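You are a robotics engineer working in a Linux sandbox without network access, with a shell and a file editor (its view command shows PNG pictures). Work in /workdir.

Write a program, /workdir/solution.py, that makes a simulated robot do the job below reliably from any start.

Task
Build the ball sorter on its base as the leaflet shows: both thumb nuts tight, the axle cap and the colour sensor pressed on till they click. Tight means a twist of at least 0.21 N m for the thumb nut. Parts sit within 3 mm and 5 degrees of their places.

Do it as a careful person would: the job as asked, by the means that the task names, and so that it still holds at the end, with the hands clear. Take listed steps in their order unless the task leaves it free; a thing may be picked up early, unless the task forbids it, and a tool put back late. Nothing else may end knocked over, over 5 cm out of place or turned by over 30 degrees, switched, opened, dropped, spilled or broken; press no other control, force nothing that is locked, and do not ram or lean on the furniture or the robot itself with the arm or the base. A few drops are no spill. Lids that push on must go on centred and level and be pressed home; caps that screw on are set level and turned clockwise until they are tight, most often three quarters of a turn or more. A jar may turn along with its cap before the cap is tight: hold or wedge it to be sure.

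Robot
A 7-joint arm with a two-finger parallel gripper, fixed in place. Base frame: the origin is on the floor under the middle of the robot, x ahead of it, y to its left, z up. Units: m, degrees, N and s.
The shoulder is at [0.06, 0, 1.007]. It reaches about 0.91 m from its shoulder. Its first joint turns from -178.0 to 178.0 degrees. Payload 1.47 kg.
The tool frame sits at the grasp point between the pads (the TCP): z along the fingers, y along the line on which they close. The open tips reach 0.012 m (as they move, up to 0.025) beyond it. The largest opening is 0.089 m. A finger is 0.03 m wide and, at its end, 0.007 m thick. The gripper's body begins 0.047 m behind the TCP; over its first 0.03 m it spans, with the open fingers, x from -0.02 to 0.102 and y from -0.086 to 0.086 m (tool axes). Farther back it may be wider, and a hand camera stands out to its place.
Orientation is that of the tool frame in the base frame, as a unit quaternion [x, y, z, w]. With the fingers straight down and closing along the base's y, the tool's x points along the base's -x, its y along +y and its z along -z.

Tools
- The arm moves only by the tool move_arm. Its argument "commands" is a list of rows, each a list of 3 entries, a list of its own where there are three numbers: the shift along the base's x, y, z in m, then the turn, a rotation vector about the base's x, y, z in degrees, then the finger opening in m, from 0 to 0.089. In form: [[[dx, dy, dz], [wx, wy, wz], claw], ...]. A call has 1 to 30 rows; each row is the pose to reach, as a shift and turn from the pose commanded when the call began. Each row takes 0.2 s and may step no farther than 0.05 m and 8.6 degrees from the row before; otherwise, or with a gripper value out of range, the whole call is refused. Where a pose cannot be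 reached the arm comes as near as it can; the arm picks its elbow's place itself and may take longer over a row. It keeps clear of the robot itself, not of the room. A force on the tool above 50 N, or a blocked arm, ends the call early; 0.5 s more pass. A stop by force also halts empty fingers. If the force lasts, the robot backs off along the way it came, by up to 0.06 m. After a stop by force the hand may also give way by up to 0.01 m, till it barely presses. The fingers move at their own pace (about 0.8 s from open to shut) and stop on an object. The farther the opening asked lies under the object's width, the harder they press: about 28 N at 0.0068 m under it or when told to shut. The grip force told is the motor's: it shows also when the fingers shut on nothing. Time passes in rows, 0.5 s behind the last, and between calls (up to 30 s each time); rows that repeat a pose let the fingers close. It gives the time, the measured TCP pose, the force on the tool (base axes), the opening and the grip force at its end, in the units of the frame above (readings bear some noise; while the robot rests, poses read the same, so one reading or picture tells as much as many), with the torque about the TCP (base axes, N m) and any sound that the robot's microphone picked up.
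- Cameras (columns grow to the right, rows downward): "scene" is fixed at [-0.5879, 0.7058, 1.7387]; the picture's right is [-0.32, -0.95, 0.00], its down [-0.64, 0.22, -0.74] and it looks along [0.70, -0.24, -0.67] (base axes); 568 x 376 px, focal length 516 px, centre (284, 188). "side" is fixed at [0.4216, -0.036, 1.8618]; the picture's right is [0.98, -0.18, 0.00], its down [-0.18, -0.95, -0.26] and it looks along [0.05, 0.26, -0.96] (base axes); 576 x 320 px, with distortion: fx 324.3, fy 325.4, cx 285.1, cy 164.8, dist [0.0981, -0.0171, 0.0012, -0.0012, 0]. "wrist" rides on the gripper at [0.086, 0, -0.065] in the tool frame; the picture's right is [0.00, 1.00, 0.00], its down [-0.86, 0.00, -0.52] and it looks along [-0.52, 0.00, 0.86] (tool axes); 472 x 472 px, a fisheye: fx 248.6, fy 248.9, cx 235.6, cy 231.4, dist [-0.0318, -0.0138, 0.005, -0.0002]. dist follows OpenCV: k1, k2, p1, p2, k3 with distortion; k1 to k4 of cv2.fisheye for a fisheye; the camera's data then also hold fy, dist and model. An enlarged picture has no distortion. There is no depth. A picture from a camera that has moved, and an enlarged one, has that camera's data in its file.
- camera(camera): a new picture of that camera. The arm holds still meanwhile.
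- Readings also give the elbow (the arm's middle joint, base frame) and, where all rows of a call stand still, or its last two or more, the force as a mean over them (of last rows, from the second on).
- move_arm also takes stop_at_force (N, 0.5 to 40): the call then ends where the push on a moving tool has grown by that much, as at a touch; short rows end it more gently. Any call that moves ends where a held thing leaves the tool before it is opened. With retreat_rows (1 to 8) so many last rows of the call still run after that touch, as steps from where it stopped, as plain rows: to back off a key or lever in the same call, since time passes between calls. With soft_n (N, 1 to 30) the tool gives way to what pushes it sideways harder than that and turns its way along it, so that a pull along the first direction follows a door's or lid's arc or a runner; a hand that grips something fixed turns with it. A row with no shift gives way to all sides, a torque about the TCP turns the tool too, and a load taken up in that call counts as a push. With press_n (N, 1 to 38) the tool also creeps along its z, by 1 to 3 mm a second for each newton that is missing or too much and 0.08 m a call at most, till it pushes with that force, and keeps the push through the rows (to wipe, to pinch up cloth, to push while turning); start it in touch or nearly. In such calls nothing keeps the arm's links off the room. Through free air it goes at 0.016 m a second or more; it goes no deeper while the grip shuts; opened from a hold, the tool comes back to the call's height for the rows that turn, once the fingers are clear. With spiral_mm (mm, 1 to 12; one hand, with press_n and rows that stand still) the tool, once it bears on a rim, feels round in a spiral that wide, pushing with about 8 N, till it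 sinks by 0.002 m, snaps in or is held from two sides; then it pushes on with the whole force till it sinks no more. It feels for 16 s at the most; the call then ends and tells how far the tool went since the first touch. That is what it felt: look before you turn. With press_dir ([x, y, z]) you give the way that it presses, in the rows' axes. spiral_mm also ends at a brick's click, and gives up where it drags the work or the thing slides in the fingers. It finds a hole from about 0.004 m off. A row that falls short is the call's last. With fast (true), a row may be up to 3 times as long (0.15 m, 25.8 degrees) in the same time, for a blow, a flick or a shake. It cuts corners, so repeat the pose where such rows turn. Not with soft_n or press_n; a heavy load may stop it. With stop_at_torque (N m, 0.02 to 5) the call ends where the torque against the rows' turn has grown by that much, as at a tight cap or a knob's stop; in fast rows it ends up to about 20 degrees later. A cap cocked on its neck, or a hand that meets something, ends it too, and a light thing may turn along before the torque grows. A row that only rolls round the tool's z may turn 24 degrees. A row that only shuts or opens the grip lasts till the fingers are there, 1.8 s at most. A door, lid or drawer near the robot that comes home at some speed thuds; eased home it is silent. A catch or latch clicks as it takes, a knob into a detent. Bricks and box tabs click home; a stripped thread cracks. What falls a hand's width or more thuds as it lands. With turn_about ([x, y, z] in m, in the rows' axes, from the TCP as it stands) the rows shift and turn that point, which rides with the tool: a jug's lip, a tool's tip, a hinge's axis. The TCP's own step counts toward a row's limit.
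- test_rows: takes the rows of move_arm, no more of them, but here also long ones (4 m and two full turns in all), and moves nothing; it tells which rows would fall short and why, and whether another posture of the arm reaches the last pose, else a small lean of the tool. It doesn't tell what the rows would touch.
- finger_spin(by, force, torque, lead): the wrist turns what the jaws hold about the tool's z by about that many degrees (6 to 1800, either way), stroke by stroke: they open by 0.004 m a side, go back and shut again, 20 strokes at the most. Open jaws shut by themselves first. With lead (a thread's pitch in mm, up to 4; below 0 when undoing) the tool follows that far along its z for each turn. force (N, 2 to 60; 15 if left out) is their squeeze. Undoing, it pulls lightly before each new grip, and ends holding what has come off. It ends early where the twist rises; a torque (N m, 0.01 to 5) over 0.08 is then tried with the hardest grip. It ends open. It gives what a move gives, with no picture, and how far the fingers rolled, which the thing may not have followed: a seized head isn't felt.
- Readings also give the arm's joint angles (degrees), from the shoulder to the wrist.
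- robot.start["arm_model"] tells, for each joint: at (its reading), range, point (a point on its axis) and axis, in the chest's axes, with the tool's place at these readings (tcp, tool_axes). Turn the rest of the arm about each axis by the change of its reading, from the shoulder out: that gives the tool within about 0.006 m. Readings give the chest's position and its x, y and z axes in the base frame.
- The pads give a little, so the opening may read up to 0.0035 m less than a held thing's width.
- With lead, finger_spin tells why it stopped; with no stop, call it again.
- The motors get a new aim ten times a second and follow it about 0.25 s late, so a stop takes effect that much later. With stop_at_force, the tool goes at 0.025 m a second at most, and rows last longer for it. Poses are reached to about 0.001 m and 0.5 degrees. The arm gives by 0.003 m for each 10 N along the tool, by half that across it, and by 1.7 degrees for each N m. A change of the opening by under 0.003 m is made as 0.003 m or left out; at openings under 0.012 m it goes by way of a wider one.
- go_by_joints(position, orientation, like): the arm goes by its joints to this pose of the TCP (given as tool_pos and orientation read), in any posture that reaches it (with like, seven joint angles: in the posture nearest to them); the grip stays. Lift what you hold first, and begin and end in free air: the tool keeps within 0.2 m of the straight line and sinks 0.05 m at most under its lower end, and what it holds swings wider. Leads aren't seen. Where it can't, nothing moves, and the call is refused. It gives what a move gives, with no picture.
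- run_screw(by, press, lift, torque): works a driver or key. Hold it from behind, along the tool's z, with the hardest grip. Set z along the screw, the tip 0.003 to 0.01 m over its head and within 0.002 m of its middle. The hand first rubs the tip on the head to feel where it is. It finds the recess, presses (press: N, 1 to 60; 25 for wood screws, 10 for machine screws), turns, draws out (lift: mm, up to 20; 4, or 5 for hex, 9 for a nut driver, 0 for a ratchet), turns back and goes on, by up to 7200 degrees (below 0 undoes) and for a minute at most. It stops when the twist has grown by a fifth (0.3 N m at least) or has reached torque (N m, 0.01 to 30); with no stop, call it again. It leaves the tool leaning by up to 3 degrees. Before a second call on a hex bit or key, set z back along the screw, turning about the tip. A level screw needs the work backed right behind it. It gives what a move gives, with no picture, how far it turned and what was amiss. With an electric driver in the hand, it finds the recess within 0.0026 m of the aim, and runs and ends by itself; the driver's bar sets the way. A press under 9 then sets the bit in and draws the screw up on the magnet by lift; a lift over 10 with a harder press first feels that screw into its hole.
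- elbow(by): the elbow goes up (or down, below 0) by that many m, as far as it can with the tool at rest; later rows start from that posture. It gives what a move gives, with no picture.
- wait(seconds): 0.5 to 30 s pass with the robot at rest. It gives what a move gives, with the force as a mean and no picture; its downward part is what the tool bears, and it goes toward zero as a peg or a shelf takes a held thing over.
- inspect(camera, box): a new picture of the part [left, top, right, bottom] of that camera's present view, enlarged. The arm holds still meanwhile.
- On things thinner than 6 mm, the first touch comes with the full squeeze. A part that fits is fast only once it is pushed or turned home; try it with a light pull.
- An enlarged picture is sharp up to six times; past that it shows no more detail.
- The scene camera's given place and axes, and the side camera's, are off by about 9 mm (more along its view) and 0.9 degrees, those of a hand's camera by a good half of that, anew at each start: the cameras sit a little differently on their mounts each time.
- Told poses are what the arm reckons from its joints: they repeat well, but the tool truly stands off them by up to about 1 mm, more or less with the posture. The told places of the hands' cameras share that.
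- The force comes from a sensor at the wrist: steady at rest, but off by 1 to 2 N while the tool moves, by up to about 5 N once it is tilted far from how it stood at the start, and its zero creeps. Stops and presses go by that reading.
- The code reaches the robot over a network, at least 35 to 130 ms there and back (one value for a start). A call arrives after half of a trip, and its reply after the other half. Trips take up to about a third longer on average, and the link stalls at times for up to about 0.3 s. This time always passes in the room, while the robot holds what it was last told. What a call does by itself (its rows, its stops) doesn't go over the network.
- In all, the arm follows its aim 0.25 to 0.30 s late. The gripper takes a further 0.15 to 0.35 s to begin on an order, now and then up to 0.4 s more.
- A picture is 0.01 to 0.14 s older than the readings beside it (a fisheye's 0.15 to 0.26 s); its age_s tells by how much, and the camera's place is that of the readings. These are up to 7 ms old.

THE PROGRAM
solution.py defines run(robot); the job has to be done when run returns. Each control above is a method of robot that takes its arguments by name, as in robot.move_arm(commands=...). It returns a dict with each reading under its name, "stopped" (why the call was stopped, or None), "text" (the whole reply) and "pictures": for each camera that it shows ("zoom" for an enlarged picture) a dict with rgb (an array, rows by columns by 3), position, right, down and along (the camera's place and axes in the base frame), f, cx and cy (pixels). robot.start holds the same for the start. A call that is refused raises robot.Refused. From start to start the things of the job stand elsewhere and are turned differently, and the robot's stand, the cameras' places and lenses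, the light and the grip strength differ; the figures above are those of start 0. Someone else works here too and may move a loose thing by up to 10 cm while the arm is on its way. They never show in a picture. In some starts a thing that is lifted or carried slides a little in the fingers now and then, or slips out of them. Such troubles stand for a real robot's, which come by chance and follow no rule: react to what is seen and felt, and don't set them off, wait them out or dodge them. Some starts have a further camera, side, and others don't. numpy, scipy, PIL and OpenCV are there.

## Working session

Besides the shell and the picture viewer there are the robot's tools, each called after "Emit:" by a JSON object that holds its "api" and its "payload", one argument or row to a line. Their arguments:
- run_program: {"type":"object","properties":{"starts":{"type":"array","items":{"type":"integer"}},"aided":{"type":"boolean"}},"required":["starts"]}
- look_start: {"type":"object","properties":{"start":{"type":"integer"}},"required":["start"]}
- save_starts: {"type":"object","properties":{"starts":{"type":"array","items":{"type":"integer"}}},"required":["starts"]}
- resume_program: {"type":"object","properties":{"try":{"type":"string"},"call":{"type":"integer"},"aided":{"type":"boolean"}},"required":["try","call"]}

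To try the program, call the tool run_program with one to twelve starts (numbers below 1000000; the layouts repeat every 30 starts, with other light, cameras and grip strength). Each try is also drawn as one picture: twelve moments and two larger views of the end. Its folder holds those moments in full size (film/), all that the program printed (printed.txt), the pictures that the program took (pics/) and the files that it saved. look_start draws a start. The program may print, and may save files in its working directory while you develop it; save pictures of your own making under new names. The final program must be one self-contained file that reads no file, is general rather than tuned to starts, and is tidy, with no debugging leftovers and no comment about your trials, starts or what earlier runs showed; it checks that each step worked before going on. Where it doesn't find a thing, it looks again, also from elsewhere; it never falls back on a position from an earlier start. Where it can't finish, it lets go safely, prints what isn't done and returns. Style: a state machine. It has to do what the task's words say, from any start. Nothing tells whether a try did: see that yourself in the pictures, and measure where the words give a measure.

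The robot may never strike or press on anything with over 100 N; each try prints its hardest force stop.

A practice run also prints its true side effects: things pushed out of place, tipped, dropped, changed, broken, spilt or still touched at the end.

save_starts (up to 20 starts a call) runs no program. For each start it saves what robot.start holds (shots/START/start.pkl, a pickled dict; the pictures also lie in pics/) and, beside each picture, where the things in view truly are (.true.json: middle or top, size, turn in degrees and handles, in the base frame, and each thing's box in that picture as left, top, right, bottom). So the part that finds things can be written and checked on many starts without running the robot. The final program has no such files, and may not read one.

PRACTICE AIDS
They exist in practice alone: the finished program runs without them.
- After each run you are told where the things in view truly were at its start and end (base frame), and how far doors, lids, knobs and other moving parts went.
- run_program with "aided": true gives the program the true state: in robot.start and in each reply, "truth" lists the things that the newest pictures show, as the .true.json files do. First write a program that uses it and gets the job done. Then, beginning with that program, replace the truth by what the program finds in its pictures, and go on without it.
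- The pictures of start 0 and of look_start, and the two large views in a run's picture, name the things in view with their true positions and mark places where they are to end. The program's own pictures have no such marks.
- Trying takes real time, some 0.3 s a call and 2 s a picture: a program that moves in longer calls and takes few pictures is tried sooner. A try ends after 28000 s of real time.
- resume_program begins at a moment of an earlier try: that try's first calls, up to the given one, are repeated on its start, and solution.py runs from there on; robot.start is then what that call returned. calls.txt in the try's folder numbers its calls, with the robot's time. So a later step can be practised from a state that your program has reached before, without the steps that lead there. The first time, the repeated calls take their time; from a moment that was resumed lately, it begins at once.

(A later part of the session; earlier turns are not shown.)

```bash
cd /workdir && cat dev/kit.py && cat dev/room.py
```

```text
from dataclasses import dataclass
from geo import *


def gear(teeth, tip, root, hub, bore, height, plain=False):
    """A spur gear with a tooth on its x axis; `plain` leaves the teeth out."""
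    top = lathe([(hub, 10), (hub, height - 1), (hub - 1, height), (bore, height), (bore, 10)], True, 24)
    if plain:
        return lathe([((tip + root) / 2, 0), ((tip + root) / 2, 10)]) + top
    a = ((np.arange(teeth)[:, None] + (-0.325, -0.12, 0.12, 0.325)) * 2 * np.pi / teeth).ravel()
    xy = np.tile([root, tip, tip, root], teeth)[:, None] * np.stack([np.cos(a), np.sin(a)], axis=1)
    n = 4 * teeth
    return loft([np.c_[xy, np.zeros(n)], np.c_[xy, np.full(n, 10)], circle(bore, 10, n), circle(bore, 0, n)], True) + top


def chute():
    """A trough that falls toward +x, on a square post."""
    def floor(x):
        return 36.9 - 0.24 * x
    section = [(-9, 13), (-12, 13), (-12, 0), (12, 0), (12, 13), (9, 13), (9, 3), (-9, 3)]
    top = rectangle(24, 24, 0)
    top[:, 2] = floor(top[:, 0]) + 1
    return (loft([np.array([(x, y, floor(x) + z) for y, z in section]) for x in (-33.7, 33.3)])
            + loft([rectangle(24, 24, 0), top]))


def deck():
    half = [(62, -62), (62, -22), (116, -22), (116, 22), (62, 22), (62, 82)]
    rim = np.array(half + [(-x, y) for x, y in half[::-1]], float)
    shape = loft([np.c_[rim, np.zeros(12)], np.c_[rim, np.full(12, 8)]]) + mark(circle(8.6, 8, 24))
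    for angle in (-50, 0, 50):
        shape += mark(circle(8.1, 8, 24)).at(y=-42).turned(angle)
    for side in (-1, 1):
        shape += mark(circle(4.4, 8, 24)).at(x=98 * side) + peg(10, 8, 23, 1.2).at(y=76).turned(35 * side)
    return shape


def disc():
    shape = lathe([(54, 0), (54, 14), (12, 14), (12, 28), (4.3, 28), (4.3, 0)], True, 60)
    for angle in range(0, 360, 90):
        shape += mark(circle(8.3, 14, 24)).at(x=42).turned(angle)
    return shape


def motor():
    def body(z, inset):
        corner = np.array([(16 - inset, 14.55 - inset, z), (15.45 - inset, 15.45 - inset, z), (14.55 - inset, 16 - inset, z)])
        return np.vstack([apply(pose(yaw=a), corner) for a in range(0, 360, 90)])
    return (loft([body(0, 1.45), body(0.55, 0.55), body(1.45, 0), body(21.3, 0), body(22.2, 0.5)]) + block(31, 31, 22.2, 28)
            + lathe([(5.65, 28), (5.65, 28.65)], n=20) + lathe([(3, 29), (3, 44.8), (2.3, 45.5)], n=16))


def base():
    shape = block(255, 224.2, -9.5, 0).at(y=-42.5)
    for angle in (-50, 0, 50):
        shape += (tube(25.5, 22.7, 0, 3.8).at(y=-125) + peg(10, 0, 15, 1.2).at(y=-68)).turned(angle)
    shape += loft([rectangle(39, 39, 0), rectangle(39, 39, 8), rectangle(33, 33, 8), rectangle(33, 33, 0)], True).at(y=42.5)
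    shape += lathe([(8, 0), (8, 29), (4, 29), (4, 99), (3, 99), (3, 108), (2, 109)], n=20)
    for side in (-1, 1):
        shape += lathe([(4, 0), (4, 85)], n=20).at(x=98 * side)
    return shape


def feed_tube():
    return block(29, 22, 0, 30).at(x=3.5) + tube(12, 8.7, 17, 46, 28).at(x=34) + block(5, 10, 18, 30).at(x=20.3)


@dataclass
class Grip:
    """Where the pads may close, in mm: over (x, y), between two heights, along `across` (None: any direction).

    A leaning hand reaches up to `under` below the lower height, so that more than a corner of each pad bears.
    """
    width: float
    low: float
    high: float
    across: float = None
    x: float = 0.0
    y: float = 0.0
    cost: float = 0.0
    under: float = 0.0


@dataclass(eq=False)
class Kind:
    """A sort of part. Its frame sits at the foot of its bore or socket; it looks alike every `period` degrees.

    The `spare` grips serve only to move it about on the table. `rough` is a gear's shape without the teeth.
    A part that never `inverts` is too big to land on its head, or is the same either way up.
    """
    name: str
    colour: str
    shape: Shape
    period: float
    grips: list
    spare: list = ()
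    rough: Shape = None
    inverts: bool = True

    def __post_init__(self):
        self.toothed, self.round = self.rough is not None, self.period < 90
        self.rough = self.rough or self.shape
        low, high = self.shape.points.min(0), self.shape.points.max(0)
        self.middle, self.size = (low + high) / 2, high - low
        self.footings = self.rough.footings()
        self.rests = self.attitudes(sorted(self.footings, key=lambda down: down[2]), 8)
        ball = [pose(yaw=yaw)[:3, :3] @ pose(turn=(0, tilt, 0))[:3, 2] for tilt in range(0, 181, 10) for yaw in range(0, 360, 10)]
        self.tilts = self.attitudes([-rest[2, :3] for rest in self.rests] + ball, 11 if self.round or self.size.max() > 0.1 else 19)

    def attitudes(self, downs, apart):
        """Poses on a level floor with those directions pointing down, at least `apart` degrees from one another."""
        found = []
        for down in downs:
            side = 0 if self.round or down[2] ** 2 > 0.999 else (heading(down) + 1) % self.period - 1
            T = pose(turn=(0, slant(-down[2]), 0)) @ pose(yaw=-side)
            heights = apply(T, self.shape.points)[:, 2]
            likely = np.ptp(heights) < 0.085 and (T[2, 2] > -0.01 or self.inverts)
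            if likely and all(slant(T[2, :3] @ other[2, :3]) > apart for other in found):
                found.append(raised(T, -heights.min()))
        return found


ROUND = 0
BASE_HEIGHT = 0.012
BASE = base()
LEAFLET = block(420, 297, -3, 0).at(y=148.5).moved(pose((0, 0, 0.002), turn=(60, 0, 0)))
SOCKET = mark(rectangle(12.8, 12.8, 0), -1)
COLOURS = {"red": -50, "green": 0, "blue": 50}

MOTOR = Kind("motor", "mixed", motor(), 90, [Grip(32, 10.5, 27, 0), Grip(32, 10.5, 27, 90)])
LARGE_GEAR = Kind("large gear", "white", gear(44, 28.5, 26, 8, 4.3, 42), 360 / 44, [Grip(16, 21, 41)], [Grip(56.5, 0, 10)],
                  gear(44, 28.5, 26, 8, 4.3, 42, plain=True))
SMALL_GEAR = Kind("small gear", "white", gear(24, 16.1, 13.5, 7.5, 3.3, 20), 360 / 24, [Grip(15, 11.5, 19)],
                  [Grip(31.5, 0, 10)], gear(24, 16.1, 13.5, 7.5, 3.3, 20, plain=True))
CHUTES = {c: Kind(c + " chute", c, chute(), 360, [Grip(24, 22, 48, 90)], [Grip(24, 1, 22, 0), Grip(67, 34, 52, 0, cost=3)])
          for c in COLOURS}
CUPS = {c: Kind(c + " cup", c, lathe([(21.2, 0), (22, 0.8), (22, 28), (19, 28), (19, 4)]), ROUND,
                [Grip(44, 9, 28)], [Grip(44, 1, 28)])
        for c in COLOURS}
PILLAR = Kind("pillar", "grey", lathe([(12, 0), (12, 62), (5.7, 62), (4.5, 60.8), (4.5, 0)], True, 28), ROUND,
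              [Grip(23.5, 38, 62)], [Grip(23.5, 22, 50)], inverts=False)
DECK = Kind("deck plate", "grey", deck(), 360,
            [Grip(44, 0, 8, 90, side * x, cost=(x - 82) / 10, under=12) for side in (-1, 1) for x in (82, 90, 100)],
            [Grip(10, 9, 22, 35 * side + turn, -43.6 * side, 62.3, 3 - turn / 30) for side in (-1, 1) for turn in (0, 90)],
            inverts=False)
NUT = Kind("thumb nut", "yellow", tube(9.3, 4.3, 0, 6, 20) + tube(14.95, 4.3, 6, 18, 24), ROUND, [Grip(29.6, 6, 18)])
DISC = Kind("pocket disc", "orange", disc(), 90, [Grip(24, 15.5, 28)])
CAP = Kind("axle cap", "black", lathe([(9.85, 0), (9.85, 15.7), (9.4, 16.55), (8.55, 17)]) + mark(circle(4.4, 0, 20), -1),
           ROUND, [Grip(20, 4, 17)], [Grip(20, 1, 17)])
BRACKET = Kind("sensor bracket", "white", block(29, 22, 0, 30).at(x=3.5) + peg(10, 30, 40, 1.2).at(x=9) + SOCKET, 360,
               [Grip(22, 10, 30, 90, 3.5), Grip(29, 10, 30, 0, 3.5, cost=0.5)])
SENSOR = Kind("colour sensor", "teal", block(45, 22, 0, 20).at(x=11.5) + lathe([(5, 20), (5, 20.8)], n=20).at(x=25) + SOCKET, 360,
              [Grip(22, 4, 20, 90, 4), Grip(45, 4, 20, 0, 11.5, cost=1.0)], [Grip(22, 1, 20, 90, 11.5), Grip(45, 1, 20, 0, 11.5)])
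FEED = Kind("feed tube", "black", feed_tube() + SOCKET, 360, [Grip(22, 10, 30, 90, 1), Grip(24, 32, 46, None, 34, cost=2.0)],
            [Grip(57, 17, 30, 0, 17.5)])
HOPPER = Kind("hopper", "white", lathe([(15.5, 0), (15.5, 16), (12.2, 16), (28, 42), (24.7, 42), (8.9, 16), (8.9, 12), (12.3, 12),
                                        (12.3, 0)], True), ROUND, [Grip(55, 28, 42)], [Grip(31, 1, 15)])


@dataclass(eq=False)
class Step:
    """One part to fit: its place (mm, degrees) on the part of an earlier step or on the base, and what secures it."""
    kind: Kind
    place: np.ndarray
    carrier: Kind = None
    finish: str = None

    def met(self, offset):
        """Tells whether a part with that offset from its place counts as fitted."""
        turn = 0 if self.kind.round else wrap(heading(offset[:, 0]), self.kind.period)
        return np.linalg.norm(offset[:3, 3]) < 0.0028 and slant(offset[2, 2]) < 4 and abs(turn) < 4.5


def seat(x=0.0, y=0.0, z=0.0, yaw=0.0, turn=0.0):
    return pose(yaw=turn) @ pose(np.array([x, y, z]) * MM, yaw)


STEPS = [
    Step(MOTOR, seat(y=42.5)),
    Step(LARGE_GEAR, seat(z=29)),
    Step(SMALL_GEAR, seat(z=29), MOTOR),
    *[Step(CHUTES[c], seat(y=-68, yaw=-90, turn=angle)) for c, angle in COLOURS.items()],
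    *[Step(CUPS[c], seat(y=-125, turn=angle)) for c, angle in COLOURS.items()],
    *[Step(PILLAR, seat(x=x)) for x in (-98, 98)],
    Step(DECK, seat(z=62)),
    *[Step(NUT, seat(x=x, z=70), finish="screw") for x in (-98, 98)],
    Step(DISC, seat(z=70.5, yaw=35)),
    Step(CAP, seat(z=99.5), finish="click"),
    Step(BRACKET, seat(y=76, z=8, yaw=-90, turn=-35), DECK),
    Step(SENSOR, seat(x=9, z=30), BRACKET, "click"),
    Step(FEED, seat(y=76, z=8, yaw=-90, turn=35), DECK),
    Step(HOPPER, seat(x=34, z=34), FEED, "rest"),
]
from itertools import product
from find import *

STAND_HEIGHT = 0.014
WORK_AREA = (0.5, 0.17)
ROOM_CORNER, WALL_HEIGHT = (0.6, 0.44), 1.5


class Relief:
    """The height of the things on the table and of the two walls at its back and its right end, on a grid of 1 mm."""
    SIZE = 1700

    def __init__(self, base, floor, clouds):
        self.origin, self.floor = base[:2, 3] - self.SIZE / 2 * MM, floor
        heights = np.full((self.SIZE, self.SIZE), WALL_HEIGHT, np.float32)
        indoors = apply(base, rectangle(4, 4, 0) + (*ROOM_CORNER, 0) - (2, 2, 0))
        cv2.fillConvexPoly(heights, ((indoors[:, :2] - self.origin) / MM).astype(np.int32)[:, ::-1].copy(), floor)
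        self.heights, self.distances = {0: heights.ravel()}, None
        for cloud in clouds:
            np.maximum.at(self.heights[0], self.cells(cloud), cloud[:, 2].astype(np.float32))

    def cells(self, points):
        return ((points[:, :2] - self.origin) / MM).astype(int).clip(0, self.SIZE - 1) @ (self.SIZE, 1)

    def above(self, point, half, height):
        """A grid of points round the given one, from the table up to `height` over the things near."""
        grid = np.mgrid[-half:half:0.005, -half:half:0.005, 0.005:0.2:0.005].reshape(3, -1).T + (*point[:2], self.floor)
        return grid[grid[:, 2] < self.tops(12)[self.cells(grid)] + min(height, 0.04)]

    def room(self, point):
        """How far the point is from anything that stands on the table."""
        if self.distances is None:
            bare = (self.heights[0] < self.floor + MM).reshape(self.SIZE, -1)
            self.distances = cv2.distanceTransform(bare.view(np.uint8), cv2.DIST_L2, 3).ravel() * MM
        return self.distances[self.cells(point[None])[0]]

    def tops(self, margin):
        if margin not in self.heights:
            reach = cv2.getStructuringElement(cv2.MORPH_ELLIPSE if margin > 1 else cv2.MORPH_RECT, (2 * margin + 1,) * 2)
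            self.heights[margin] = cv2.dilate(self.heights[0].reshape(self.SIZE, -1), reach).ravel()
        return self.heights[margin]

    def gap(self, points, margin):
        """How far the points could sink before any of them comes within `margin` mm of the side of a thing, or on top."""
        return float(np.min(points[:, 2] - self.tops(margin)[self.cells(points)]))


@dataclass(eq=False)
class Sighting:
    """A loose part; it is `free` where it lies on something other than the table, at any height and slant."""
    kind: Kind
    pose: np.ndarray
    score: float = 0.0
    free: bool = False

    @property
    def middle(self):
        return apply(self.pose, self.kind.middle)

    @property
    def upright(self):
        return self.pose[2, 2] > 0.94

    def grounded(self, floor):
        """The same sighting set flat on the floor, if it very nearly lies so."""
        down = min(self.kind.footings @ self.pose[:3, :3].T, key=lambda down: down[2])
        T = about(pose(self.middle), pose(turn=np.degrees(np.cross(down, (0, 0, -1))))) @ self.pose
        gap = apply(T, self.kind.shape.points)[:, 2].min() - floor
        return Sighting(self.kind, raised(T, -gap), self.score) if slant(-down[2]) < 7 and abs(gap) < 0.002 else self

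    def overlaps(self, other):
        return np.linalg.norm((self.middle - other.middle)[:2]) < 0.35 * (self.kind.size[:2].min() + other.kind.size[:2].min())


class Room:
    """What is known of the table: the base with the parts fitted so far, the leaflet and the loose parts.

    A spot is a place where something lies; it lists the parts that this may be, the likeliest first.
    Parts stand upright, unless their kind is among the `upset`.
    """

    def __init__(self, base, palette):
        self.base, self.palette = base, palette
        self.table = base[2, 3] - BASE_HEIGHT
        self.leaflet = None
        self.fitted = {}
        self.spots, self.upset = [], set()
        self.stand = np.zeros((0, 3))

    def wanted(self):
        return [step.kind for step in STEPS if step not in self.fitted]

    def carrier(self, step):
        return next((T for other, T in self.fitted.items() if other.kind is step.carrier), np.eye(4))

    def place(self, step):
        place = self.carrier(step) @ step.place
        if step.kind is SMALL_GEAR:
            large = next(T for other, T in self.fitted.items() if other.kind is LARGE_GEAR)
            tooth = wrap(heading(large[:, 0]) - 90, LARGE_GEAR.period) / LARGE_GEAR.period
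            place = pose(place[:3, 3], (0.5 - tooth) * SMALL_GEAR.period - 90)
        return self.base @ place

    def assembly(self):
        return sum((step.kind.rough.moved(T) for step, T in self.fitted.items()), BASE)

    def fixtures(self):
        leaflet = [] if self.leaflet is None else [(LEAFLET, self.leaflet)]
        return [(BASE, self.base)] + leaflet + [(step.kind.rough, self.base @ T) for step, T in self.fitted.items()]

    def relief(self, without=None, plus=()):
        sightings = [s for spot in self.spots if without not in spot for s in spot if s.score > 0.8 * spot[0].score]
        things = self.fixtures() + [(s.kind.shape, s.pose) for s in sightings + list(plus)]
        return Relief(self.base, self.table, [apply(T, shape.cloud()) for shape, T in things] + [self.stand])

    def scenery(self, picture):
        return grown(silhouette(picture, np.vstack([shape.triangles(T) for shape, T in self.fixtures()])), 2)

    def judge(self, pictures, scenery, kind, T, free):
        """Fits a guess to all pictures that show it; its score is None where none does."""
        scores = [rate(p, self.palette, kind, T, known) for p, known in zip(pictures, scenery)]
        views = [p for p, score in zip(pictures, scores) if score is not None]
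        if len(views) > 1:
            T = refit(views, kind, T, free)
            scores = [None if score is None else rate(p, self.palette, kind, as_seen(p, kind, T), known)
                      for p, known, score in zip(pictures, scenery, scores)]
        scores = [score for score in scores if score is not None]
        return Sighting(kind, T, np.mean(scores) if scores else None, free)

    def observe(self, pictures):
        """Brings the spots that the pictures show up to date."""
        scenery = [self.scenery(p) for p in pictures]
        unseen, sightings = [], []
        for spot in self.spots:
            again = [self.judge(pictures, scenery, s.kind, s.pose, s.free) for s in spot]
            if again[0].score is None:
                unseen.append(spot)
            else:
                sightings += again
        for picture, known in zip(pictures, scenery):
            masks, clear = self.palette.masks(picture), ~known & ~grown(screened(picture), 3)
            for kind in dict.fromkeys(self.wanted()):
                for rest in kind.rests if kind in self.upset else kind.rests[:1]:
                    rest = raised(rest, self.table + (STAND_HEIGHT / 2 if kind is DECK else 0))
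                    level = np.quantile(apply(rest, kind.shape.points)[:, 2], (0, 1)) @ (0.3, 0.7)
                    for point in blobs(picture, masks[kind.colour] & clear, masks["table"], kind, level):
                        sightings += [self.judge(pictures, scenery, kind, T, kind is DECK)
                                      for T in fit_near(picture, kind, point, rest)
                                      if (rate(picture, self.palette, kind, T, known) or 0) > FOUND / 2]
        self.spots = unseen
        self.record(sightings)

    def plausible(self, point):
        """Tells whether a loose part can be there: over the table and not behind the leaflet."""
        (x, y, _), (across, behind, _) = apply(inverse(self.base), point), apply(inverse(self.leaflet), point)
        return abs(x) < 0.68 and -0.32 < y < ROOM_CORNER[1] and (abs(across) > 0.24 or behind < 0.01)

    def record(self, sightings):
        fresh = []
        for s in sorted((s for s in sightings if (s.score or 0) > FOUND * 0.7 and self.plausible(s.middle)), key=lambda s: -s.score):
            spot = next((spot for spot in fresh if spot[0].overlaps(s)), None)
            if spot is None:
                fresh.append([s])
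            elif all(other.kind is not s.kind for other in spot) and s.score > 0.6 * spot[0].score:
                spot.append(s)
        fresh = [new for new in fresh if not any(new[0].overlaps(old[0]) and new[0].score < 0.8 * old[0].score for old in self.spots)]
        self.spots = fresh + [old for old in self.spots if not any(new[0].overlaps(old[0]) for new in fresh)]

    def strange(self, picture, kind):
        """Weighs each pixel by whether an edge there may be the lost part's: it has that colour and belongs to no known thing."""
        pixel = pixel_size(picture, picture.on_plane(picture.size / 2, self.table))
        known = np.zeros(picture.rgb.shape[:2], bool)
        for shape, T in [(self.assembly(), self.base)] + [(s.kind.rough, s.pose) for s in self.loose()]:
            u, v = picture.outline(shape, T, 3)[2].round().astype(int).T
            known[v, u] = True
        hidden = screened(picture) | silhouette(picture, LEAFLET.triangles(self.leaflet))
        coloured = grown(self.palette.masks(picture)[kind.colour], 0.002 / pixel) & ~grown(hidden, 4)
        return (coloured * np.where(grown(known, 0.0018 / pixel), 0.25, 1)).astype(np.float32)

    def hunt(self, pictures, kind, point, span, seats=()):
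        """Looks for a part that may have come down near the point in any attitude, on or against other things."""
        doubtful = [spot for spot in self.spots if spot[0].kind is kind and spot[0].score < SURE
                    and np.linalg.norm((spot[0].middle - point)[:2]) < span]
        self.spots = [spot for spot in self.spots if spot not in doubtful]
        relief, scenery = self.relief(), [self.scenery(p) for p in pictures]
        focus = [self.strange(p, kind) for p in pictures]
        places = likely_points(pictures, focus, kind, relief.above(point, span, 0.6 * kind.size.max()))
        places += [apply(T, kind.middle) for T in seats if np.linalg.norm((T[:3, 3] - point)[:2]) < span]
        guesses = [*seats, *(T for place in places for T in fit_any(pictures, focus, kind, place))]
        sightings = [self.judge(pictures, scenery, kind, T, True) for T in guesses]
        cloud = kind.rough.cloud(0.004)
        sightings = [s for s in sightings if (s.score or 0) > FOUND * 1.3 and relief.gap(apply(s.pose, cloud), 3) < 0.005
                     and novelty(pictures, focus, kind, s.pose) > 0.5
                     and all(s.score > spot[0].score + 0.06 for spot in doubtful if spot[0].overlaps(s))]
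        self.debug = sightings  #D
        self.spots += doubtful
        best = max(sightings, key=lambda s: s.score, default=None)
        if best:
            beaten = doubtful + [spot for spot in self.spots if spot[0].score < FOUND * 1.6]
            self.spots = [spot for spot in self.spots if not (spot in beaten and spot[0].overlaps(best))]
            self.spots.append([best.grounded(self.table)])

    def clearings(self, near):
        """Places on the table with room round them, the best first."""
        relief, places = self.relief(), []
        for x, y in product(*(np.arange(-half, half + 0.001, 0.02) for half in WORK_AREA)):
            point = np.r_[apply(self.base, (x, y, 0))[:2], self.table]
            cost = 0.06 * np.linalg.norm(point - near) + max(abs(radius(point) - 0.48) - 0.08, 0)
            places.append((cost - min(relief.room(point), 0.12), point))
        return [point for _, point in sorted(places, key=lambda place: place[0])]

    def loose(self):
        """The sightings that best account for all parts not yet fitted."""
        kinds = self.wanted()
        table = [[next((s for s in spot if s.kind is kind and s.score > FOUND), None) for spot in self.spots] for kind in kinds]
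        scores = np.array([[s.score if s else 0 for s in row] for row in table]).reshape(len(kinds), -1)
        return [table[i][j] for i, j in zip(*linear_sum_assignment(-scores)) if table[i][j]]

    def misses(self, kind, score=FOUND):
        return sum(s.kind is kind and s.score > score for s in self.loose()) < self.wanted().count(kind)

    def forget(self, sighting):
        self.spots = [spot for spot in self.spots if sighting not in spot]

    def trace_stand(self, pictures):
        """Notes the wooden bars that the deck plate lies on."""
        parts = [s.kind.rough.triangles(s.pose) for spot in self.spots for s in spot]
        for picture in pictures:
            known = self.scenery(picture) | grown(silhouette(picture, np.vstack(parts + picture.blockers)), 4)
            wood = cv2.erode((self.palette.masks(picture)["orange"] & ~known).view(np.uint8), np.ones((3, 3), np.uint8))
            self.stand = np.vstack([self.stand, picture.on_plane(np.argwhere(wood)[:, ::-1], self.table + STAND_HEIGHT)])
```

```bash
cd /workdir && cat dev/arm.py dev/build.py dev/dbg.py tmp/sum.py; cat dev/head.txt
```

```text
from functools import cache
from geo import *

SHOULDER = np.array([0.06, 0.0, 1.007])
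UPPER_ARM, FOREARM, FOREARM_KINK = 0.2977, 0.3512, 12.7
WRIST_OFFSET, HAND_LENGTH, WRIST_LIMIT = 0.076, 0.247, 165.0
WIDE = 0.089


def bearing(point):
    return heading(np.asarray(point)[:2] - SHOULDER[:2])


def radius(point):
    return float(np.linalg.norm(np.asarray(point)[:2] - SHOULDER[:2]))


def polar(r, angle, z):
    return np.array([SHOULDER[0] + r * np.cos(np.radians(angle)), SHOULDER[1] + r * np.sin(np.radians(angle)), z])


def hand_pose(point, yaw, pitch=0.0):
    """The tool pointing down with its x axis heading along yaw, then leaned that way by pitch."""
    return pose(point, yaw) @ pose(turn=(180, 0, 0)) @ pose(turn=(0, pitch, 0))


def tip_length(opening):
    """How far the fingertips reach beyond the TCP; they swing forward as they close."""
    return np.sqrt(0.055 ** 2 - (opening / 2 - 0.009) ** 2) - 0.030


def wrist_turn(T):
    """How far the tool is rolled from the posture with its camera facing away from the shoulder."""
    return heading((T[:3, 3] - SHOULDER) @ T[:3, :3])


def wrist_centre(T):
    turn = np.radians(wrist_turn(T))
    return apply(T, (-WRIST_OFFSET * np.cos(turn), -WRIST_OFFSET * np.sin(turn), -HAND_LENGTH))


def stretch(T):
    return float(np.linalg.norm(wrist_centre(T) - SHOULDER))


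def wrist_bend(T):
    """How far the hand is bent down from the forearm's line; near zero the wrist is apt to flip over."""
    line, distance = unit(wrist_centre(T) - SHOULDER), stretch(T)
    corner = slant((distance ** 2 + FOREARM ** 2 - UPPER_ARM ** 2) / (2 * distance * FOREARM))
    return slant(line @ T[:3, 2]) - corner - FOREARM_KINK


def reachable(T):
    return 0.16 < stretch(T) < 0.638 and abs(wrist_turn(T)) < WRIST_LIMIT


def easy(T):
    return reachable(T) and stretch(T) < 0.625 and wrist_bend(T) > 12 and radius(wrist_centre(T)) > 0.15


def hand_boxes(opening):
    """The gripper, its camera and the wrist as boxes (low corner, high corner; mm) in the tool frame."""
    w, t = opening / 2 / MM, tip_length(opening) / MM
    finger = [((-16, w, t - 41), (16, w + 7, t)), ((-9, w + 6, t - 41), (9, w + 14, t - 8)),
              ((-15, w + 2, -52), (15, w + 19, t - 40)), ((-8, w + 15, -90), (8, w + 43, t - 58))]
    mirrored = [((lo[0], -hi[1], lo[2]), (hi[0], -lo[1], hi[2])) for lo, hi in finger]
    body = [((-25, -54, -85), (25, 54, -48)), ((-31, -54, -115), (31, 54, -85)), ((-46, -54, -280), (46, 54, -115)),
            ((72, -16, -104), (112, 16, -60)), ((35, -7, -135), (85, 7, -88)), ((-62, -36, -128), (-34, 36, -82))]
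    return np.array(finger + mirrored + body, float)


def box_shape(low, high):
    return block(*(high - low)[:2], low[2], high[2]).at(*(high + low)[:2] / 2)


def hand_triangles(T, opening):
    """What of the gripper can stand in its camera's view."""
    return np.vstack([box_shape(low - (1.5, 1.5, 0), high + 1.5).triangles(T) for low, high in hand_boxes(opening)[:9]])


@cache
def hand_cloud(opening):
    boxes = hand_boxes(opening)
    return np.vstack([box_shape(*box).cloud(0.003) for box in boxes[:8]]
                     + [box_shape(low - 3, high + 3).cloud(0.008) for low, high in boxes[8:]])


def sweep(A, B, pull_in=0.0):
    """Poses from A to B, one row apart, swinging round the shoulder and never through the wrist's end stop."""
    def describe(T):
        axis = np.cross((0, 0, -1), T[:3, 2])
        lean = unit(axis) * np.degrees(np.arctan2(np.linalg.norm(axis), -T[2, 2]))
        angle = bearing(T[:3, 3])
        roll = wrap(heading(pose(turn=-lean)[:3, :3] @ T[:3, 0]) - angle - wrist_turn(T)) + wrist_turn(T)
        return np.r_[radius(T[:3, 3]), angle, T[2, 3], roll, pose(yaw=-angle)[:3, :3] @ lean]

    def build(v):
        return pose(polar(*v[:3]), v[1]) @ pose(turn=v[4:]) @ hand_pose((0, 0, 0), v[3])

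    a, b = describe(A), describe(B)
    d = b - a
    length = np.linalg.norm([abs(d[0]) + np.pi * pull_in, d[2], max(a[0], b[0]) * np.radians(d[1])])
    turn = np.hypot(d[1] + d[3], np.linalg.norm(d[4:]) + np.radians(abs(d[1])) * np.linalg.norm(a[4:]))
    n = int(max(length / 0.035, turn / 6.5)) + 1
    return [build(a + d * t - np.eye(7)[0] * pull_in * np.sin(np.pi * t)) for t in np.arange(1, n + 1) / n]


def blend(A, B, share):
    turn = Rotation.from_matrix(B[:3, :3] @ A[:3, :3].T).as_rotvec(degrees=True)
    return pose(A[:3, 3] + share * (B - A)[:3, 3], turn=share * turn) @ pose(-A[:3, 3]) @ A


def straight(A, B, step, turn=5.0):
    n = int(max(np.linalg.norm((B - A)[:3, 3]) / step, angle_of(inverse(A) @ B) / turn)) + 1
    return [blend(A, B, k / n) for k in range(1, n + 1)]


class Dropped(Exception):
    """The held part has left the fingers."""


class Arm:
    """Moves by absolute poses. `aim` is the pose last commanded, drawn a little toward the pose read."""

    def __init__(self, robot):
        self.robot = robot
        self.load, self.heard = None, ""
        self.note(robot.start)
        self.claw = min(self.opening, WIDE)

    def note(self, reply):
        """Takes in the readings of a reply and returns why the call was stopped, or None."""
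        self.reply = reply  #D
        unusual(reply)  #D
        self.pose = self.aim = pose(reply["tool_pos"])
        self.pose[:3, :3] = Rotation.from_quat(reply["orientation"]).as_matrix()
        self.opening, self.joints = reply["gripper_width"], reply["joint angles"]
        self.heard += str(reply.get("heard", ""))
        if self.load and (self.opening < self.load - 0.006 or "left the tool" in (reply["stopped"] or "")):
            self.load = None
            raise Dropped
        return reply["stopped"]

    def follow(self, poses, **options):
        """Runs through the poses; returns why it did not get to the last one, or None."""
        poses = [T for A, B in zip([self.aim] + poses, poses) for T in straight(A, B, 0.045, 8.0)]
        while poses:
            chunk, poses = poses[:30], poses[30:]
            if poses:
                chunk, poses = chunk[:-1] + chunk[-2:-1], chunk[-1:] + poses
            rows = [[(T - self.aim)[:3, 3].tolist(),
                     Rotation.from_matrix(T[:3, :3] @ self.aim[:3, :3].T).as_rotvec(degrees=True).tolist(), self.claw]
                    for T in chunk]
            stopped = self.note(self.robot.move_arm(commands=rows, **options))
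            if stopped or "press_n" in options:
                return stopped
            miss = inverse(chunk[-1]) @ self.pose
            if np.linalg.norm(miss[:3, 3]) > 0.008 or angle_of(miss) > 3:
                return "fell short"
            if np.linalg.norm(miss[:3, 3]) < 0.003:
                self.aim = blend(chunk[-1], self.pose, 0.25)
        return None

    def line(self, T, step=0.02, **options):
        return self.follow(straight(self.aim, T, step) + [T], **options)

    def rise(self, height, step=0.02):
        return self.line(raised(self.aim, height), step)

    def press(self, force, poses=None, **options):
        return self.follow(poses or [self.aim] * 8, press_n=force, press_dir=[0, 0, -1], **options)

    def grip(self, opening):
        self.load, self.claw = None, float(np.clip(opening, 0, WIDE))
        return self.follow([self.aim] * 2)

    def tangled(self):
        return abs(self.joints[2]) > 55 or abs(self.joints[4]) > 110

    def unwind(self):
        """Rises into free air and takes the plain posture, elbow up and wrist in mid range."""
        angle = bearing(self.pose[:3, 3])
        if self.pose[2, 3] < 0.94:
            self.rise(0.95 - self.pose[2, 3], 0.03)
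        high = self.pose.copy()
        high[:3, 3] = polar(0.42, angle, 1.12)
        self.line(high, 0.035)
        goal = hand_pose(high[:3, 3], angle)
        try:
            self.note(self.robot.go_by_joints(position=goal[:3, 3].tolist(),
                                              orientation=Rotation.from_matrix(goal[:3, :3]).as_quat().tolist(),
                                              like=[angle, -10, 0, 105, 0, 85, 0]))
        except self.robot.Refused:
            self.follow(sweep(self.pose, goal))
"""build.py [final] [resume RUN STEP]"""
import sys,re,base64,zlib,pickle
final='final' in sys.argv
mods=['geo','kit','arm','sight','find','room','plan','job']+([] if final else ['dbg'])
out=[]; imports=set()
for m in mods:
    s=open(f'/workdir/dev/{m}.py').read()
    if final: s=''.join(l for l in s.splitlines(True) if not l.rstrip().endswith('#D'))
    s=re.sub(r'^from (geo|kit|arm|sight|room|job|plan|find) import \*\n','',s,flags=re.M)
    if m!='dbg':
        imports|=set(re.findall(r'^(?:from \S+ )?import [^#\n]*$',s,flags=re.M)); s=re.sub(r'^(?:from \S+ )?import [^#\n]*\n','',s,flags=re.M)
    out.append(s.strip('\n'))
if {'from functools import cache','from functools import partial'}<=imports: imports-={'from functools import cache','from functools import partial'}; imports.add('from functools import cache, partial')
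std=sorted(i for i in imports if re.match(r'from (copy|dataclasses|functools|itertools)',i)); third=sorted(imports-set(std),key=lambda i:(i.startswith('from'),i))
text=open('/workdir/dev/head.txt').read()+'\n'.join(std)+'\n\n'+'\n'.join(third)+'\n\n'+'\n\n\n'.join(out)+'\n'
dev=[a for a in sys.argv if a.startswith('{')]
if dev: text=text.replace('DEV = {}','DEV = '+dev[0])
if 'resume' in sys.argv:
    run,step=sys.argv[sys.argv.index('resume')+1:][:2]; raw=open(f'/workdir/runs/{run}/state{int(step):02d}.pkl','rb').read()
    text=text.replace('RESUME = None','RESUME = %r'%base64.b64encode(zlib.compress(raw)).decode())
    t=pickle.loads(raw)['time']; print('time',t); L=open(f'/workdir/runs/{run}/calls.txt').read().split('\n')
    print([l[:60] for l in L if any(abs(float(x)-t)<0.35 for x in re.findall(r'(\d+\.\d+) s',l)[:1])])
open('/workdir/solution.py','w').write(text)
import pickle, time, base64, zlib, re, os
RESUME = None
DEV = {}
_n = [0]
def log(job, *a):
    line = '%5.0f %s: ' % (job.arm.reply['time'], job.step.kind.name if job.step else '') + ' '.join(str(x) for x in a)
    open('log.txt', 'a').write(line + '\n')
def sound(r):
    return [l for l in r['text'].split('\n') if re.search('sound|click|thud|crack|micro', l, re.I)]
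def delta(A, B):
    D = inverse(A) @ B
    return '(%.1f %.1f %.1f | %.1f %.1f %.1f)' % (*(D[:3, 3] * 1000), *Rotation.from_matrix(D[:3, :3]).as_rotvec(degrees=True))
def keep(job, tag, pictures, items):
    os.makedirs('dbg', exist_ok=True)
    for p in pictures:
        name = 'dbg/%03d_%s_%s' % (_n[0], job.step.kind.name.replace(' ', '') if job.step else '', tag); _n[0] += 1
        im = (255 * (p.rgb / 255.) ** 0.7).astype(np.uint8)
        for shape, T in items:
            for u in p.outline(shape, T, 4)[2]: im[int(round(u[1])), int(round(u[0])):int(round(u[0])) + 2] = (255, 0, 255)
        cv2.imwrite(name + '.jpg', im[..., ::-1], [1, 92])
        d = {a: v for a, v in p.__dict__.items() if a not in ('tone', 'maps')}
        pickle.dump(dict(pic=d, poses=[T for _, T in items], held=job.held, opening=job.arm.opening, base=job.room.base if job.room else None, time=job.arm.reply['time']), open(name + '.pkl', 'wb'))
def checkpoint(job):
    r = job.room; kinds = [s.kind for s in STEPS]
    S = dict(time=job.arm.reply['time'], base=r.base, table=r.table, leaflet=r.leaflet, stand=r.stand[::4].astype('f4'), pal=r.palette.__dict__, fitted={STEPS.index(s): T for s, T in r.fitted.items()},
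             spots=[[(kinds.index(s.kind), s.pose, s.score, s.free) for s in spot] for spot in r.spots], corr=job.eye.correction, mounts=job.eye.mounts, lens={k: v for k, v in job.eye.lens.items() if k != 'rgb'})
    pickle.dump(S, open('state%02d.pkl' % len(r.fitted), 'wb'))
def resume(job):
    if not RESUME: return None
    S = pickle.loads(zlib.decompress(base64.b64decode(RESUME))); pal = Palette.__new__(Palette); pal.__dict__.update(S['pal'])
    r = job.room = Room(S['base'], pal); r.table = S['table']; r.leaflet = S['leaflet']; r.stand = S['stand']; r.fitted = {STEPS[i]: T for i, T in S['fitted'].items()}
    r.spots = [[Sighting(STEPS[e[0]].kind, e[1], e[2], e[3] if len(e) > 3 else STEPS[e[0]].kind is DECK) for e in spot] for spot in S['spots']]
    job.eye.correction = S['corr']; job.eye.mounts = S['mounts']; job.eye.lens = dict(S['lens'], rgb=np.zeros((472, 472, 3)))
    return job.next_step

def unusual(r):
    std = ('time', 'tool_pos', 'orientation', 'wrist_force', 'mean force', 'ft_torque', 'gripper_', 'joint', 'elbow', 'chest', 'stopped in row', 'fingers rolled', 'strokes', 'truth', 'stopped: the held', 'stopped: the twist')
    L = [l for l in r.get('text', '').split('\n') if l.strip() and not l.startswith(std)]
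    if L: open('log.txt', 'a').write('%5.0f    ! %s\n' % (r['time'], ' / '.join(L)[:400]))

def true(job, picture, kind, T):
    try:
        th = picture.truth
        if not th: return ''
        if isinstance(th, dict): th = th.get('things') or sum((v if isinstance(v, list) else v.get('things', []) for v in th.values()), [])
        th = [t for t in th if t['name'].split()[-1] == kind.name.split()[-1] and ('gear' not in kind.name or t['name'] == kind.name)]
        if not th: return ''
        m = apply(T, kind.middle); t = min(th, key=lambda t: np.linalg.norm(t['centre'] - m))
        return 'TRUE d %s tilt %s' % (((t['centre'] - m) * 1000).round(1).tolist(), t['tilt'])
    except Exception as e:
        return 'TRUE? %r %s' % (e, str(picture.truth)[:200])
_toppled = set()
def topple_due(job):
    i = STEPS.index(job.step)
    if 'share' in DEV:
        seed = int(job.robot.start['pictures']['scene']['rgb'].sum()) if 'scene' in job.robot.start['pictures'] else 0
        DEV['topple'] = [k for k, x in enumerate(np.random.default_rng(seed).random(20)) if x < DEV['share'][k > 10]]
        del DEV['share']; log(job, 'topple plan', DEV['topple'])
    return i in DEV.get('topple', ()) and i not in _toppled and job.part.kind is job.step.kind
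def topple(job):
    i = STEPS.index(job.step); _toppled.add(i); rng = np.random.default_rng(int(job.arm.reply['time'] * 10))
    arm, room = job.arm, job.room
    if DEV.get('onbase'):
        point = room.place(job.step)[:3, 3] + np.r_[rng.uniform(-0.07, 0.07, 2), 0]
    else:
        point = room.clearings(arm.pose[:3, 3])[0]
    T = hand_pose(point, bearing(point) + rng.choice([-90, 90]) + rng.uniform(-60, 60), rng.uniform(*DEV.get('lean', (45, 65)))) @ pose(turn=(rng.uniform(-15, 15), 0, 0))
    cloud = np.vstack([hand_cloud(0.06), apply(job.held, job.part.kind.rough.cloud(0.004))])
    T = raised(T, rng.uniform(*DEV.get('height', (0.015, 0.05))) - room.relief().gap(apply(T, cloud), 12))
    job.go(T); arm.grip(arm.opening + 0.02)
    raise Dropped

def study(job):
    checkpoint(job); job.arm.claw = WIDE
    for name in DEV['study']:
        job.step = next(s for s in STEPS if s.kind.name == name)
        part = min(job.candidates(), key=lambda s: abs(radius(s.middle) - 0.48)); k = part.kind
        P = [job.view(part.middle, d, 0.75 * k.size.max(), turn, slope) for d, turn, slope in ((0.2, 0, 0), (0.18, 0, 50), (0.18, 70, 60), (0.18, 140, 45), (0.18, -70, 65), (0.18, -140, 45))]
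        keep(job, 'study', P, [(k.shape, part.pose)])

def report(job, tag='', names=('feed tube', 'hopper')):
    room = job.room
    th = job.robot.camera(camera='scene').get('truth')
    if not th: return
    if isinstance(th, dict): th = th.get('things') or sum((v if isinstance(v, list) else v.get('things', []) for v in th.values()), [])
    nominal = {}; R = []
    for s in STEPS:
        T = (nominal[s.carrier] if s.carrier else np.eye(4)) @ s.place; nominal[s.kind] = T
        m = apply(room.base @ T, s.kind.middle)
        c = [t for t in th if t['name'].split()[-1] == s.kind.name.split()[-1] and np.linalg.norm(t['centre'] - m) < 0.012]
        if c:
            t = min(c, key=lambda t: np.linalg.norm(t['centre'] - m)); d = (t['centre'] - m) @ room.base[:3, :3] * 1000
            R.append((s.kind.name, d, t['tilt'], T, wrap(t.get('turn', t.get('yaw', 0)) - heading((room.base @ T)[:, 0]), 90)))
    ref = [r[1] for r in R if r[0] in ('pocket disc', 'large gear', 'deck plate', 'pillar')]
    off = np.mean(ref, 0) if ref else 0
    log(job, 'report', tag, '; '.join('%s %s t%s y%.0f' % (n, ((d - off) @ T[:3, :3]).round(1).tolist(), t, y) for n, d, t, T, y in R if names is None and (np.linalg.norm(d - off) > 1.2 or t > 1) or names and n in names))

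import sys,re,glob,os
for d in sorted(glob.glob('/workdir/runs/%s*'%sys.argv[1]),key=lambda d:(d.split('_')[0],int(d.split('start')[-1]))):
    if not os.path.exists(d+'/log.txt'): continue
    L=open(d+'/log.txt').read().split('\n'); out=[]
    for l in L:
        m=re.match(r'\s*(\d+) +(.*?): (DROPPED|search|not there|no grasp|blocked|wrong width|laid|go failed|spiral|probe|hemmed|twist|wiggle)',l)
        if m:
            k=m[2].split()[-1][:6] if m[2].split() else ''
            if out and out[-1][0]==k: out[-1][1].append(m[3].split()[0][:5])
            else: out.append((k,[m[3].split()[0][:5]],m[1]))
        if 'leant' in l or 'thud' in l or 'crack' in l: out.append(('!',[l.strip()[:60]],''))
    end=[l for l in L if 'report end' in l]
    print(d.split('/')[-1],L[-2][:5],' '.join('%s@%s[%s]'%(k,t,','.join(v)) for k,v,t in out)[:700],'|',end[-1].split('report end')[1][:250] if end else ('reviewed' if any(' review ' in l for l in L) else 'NO END'))
"""Builds the ball sorter."""
```

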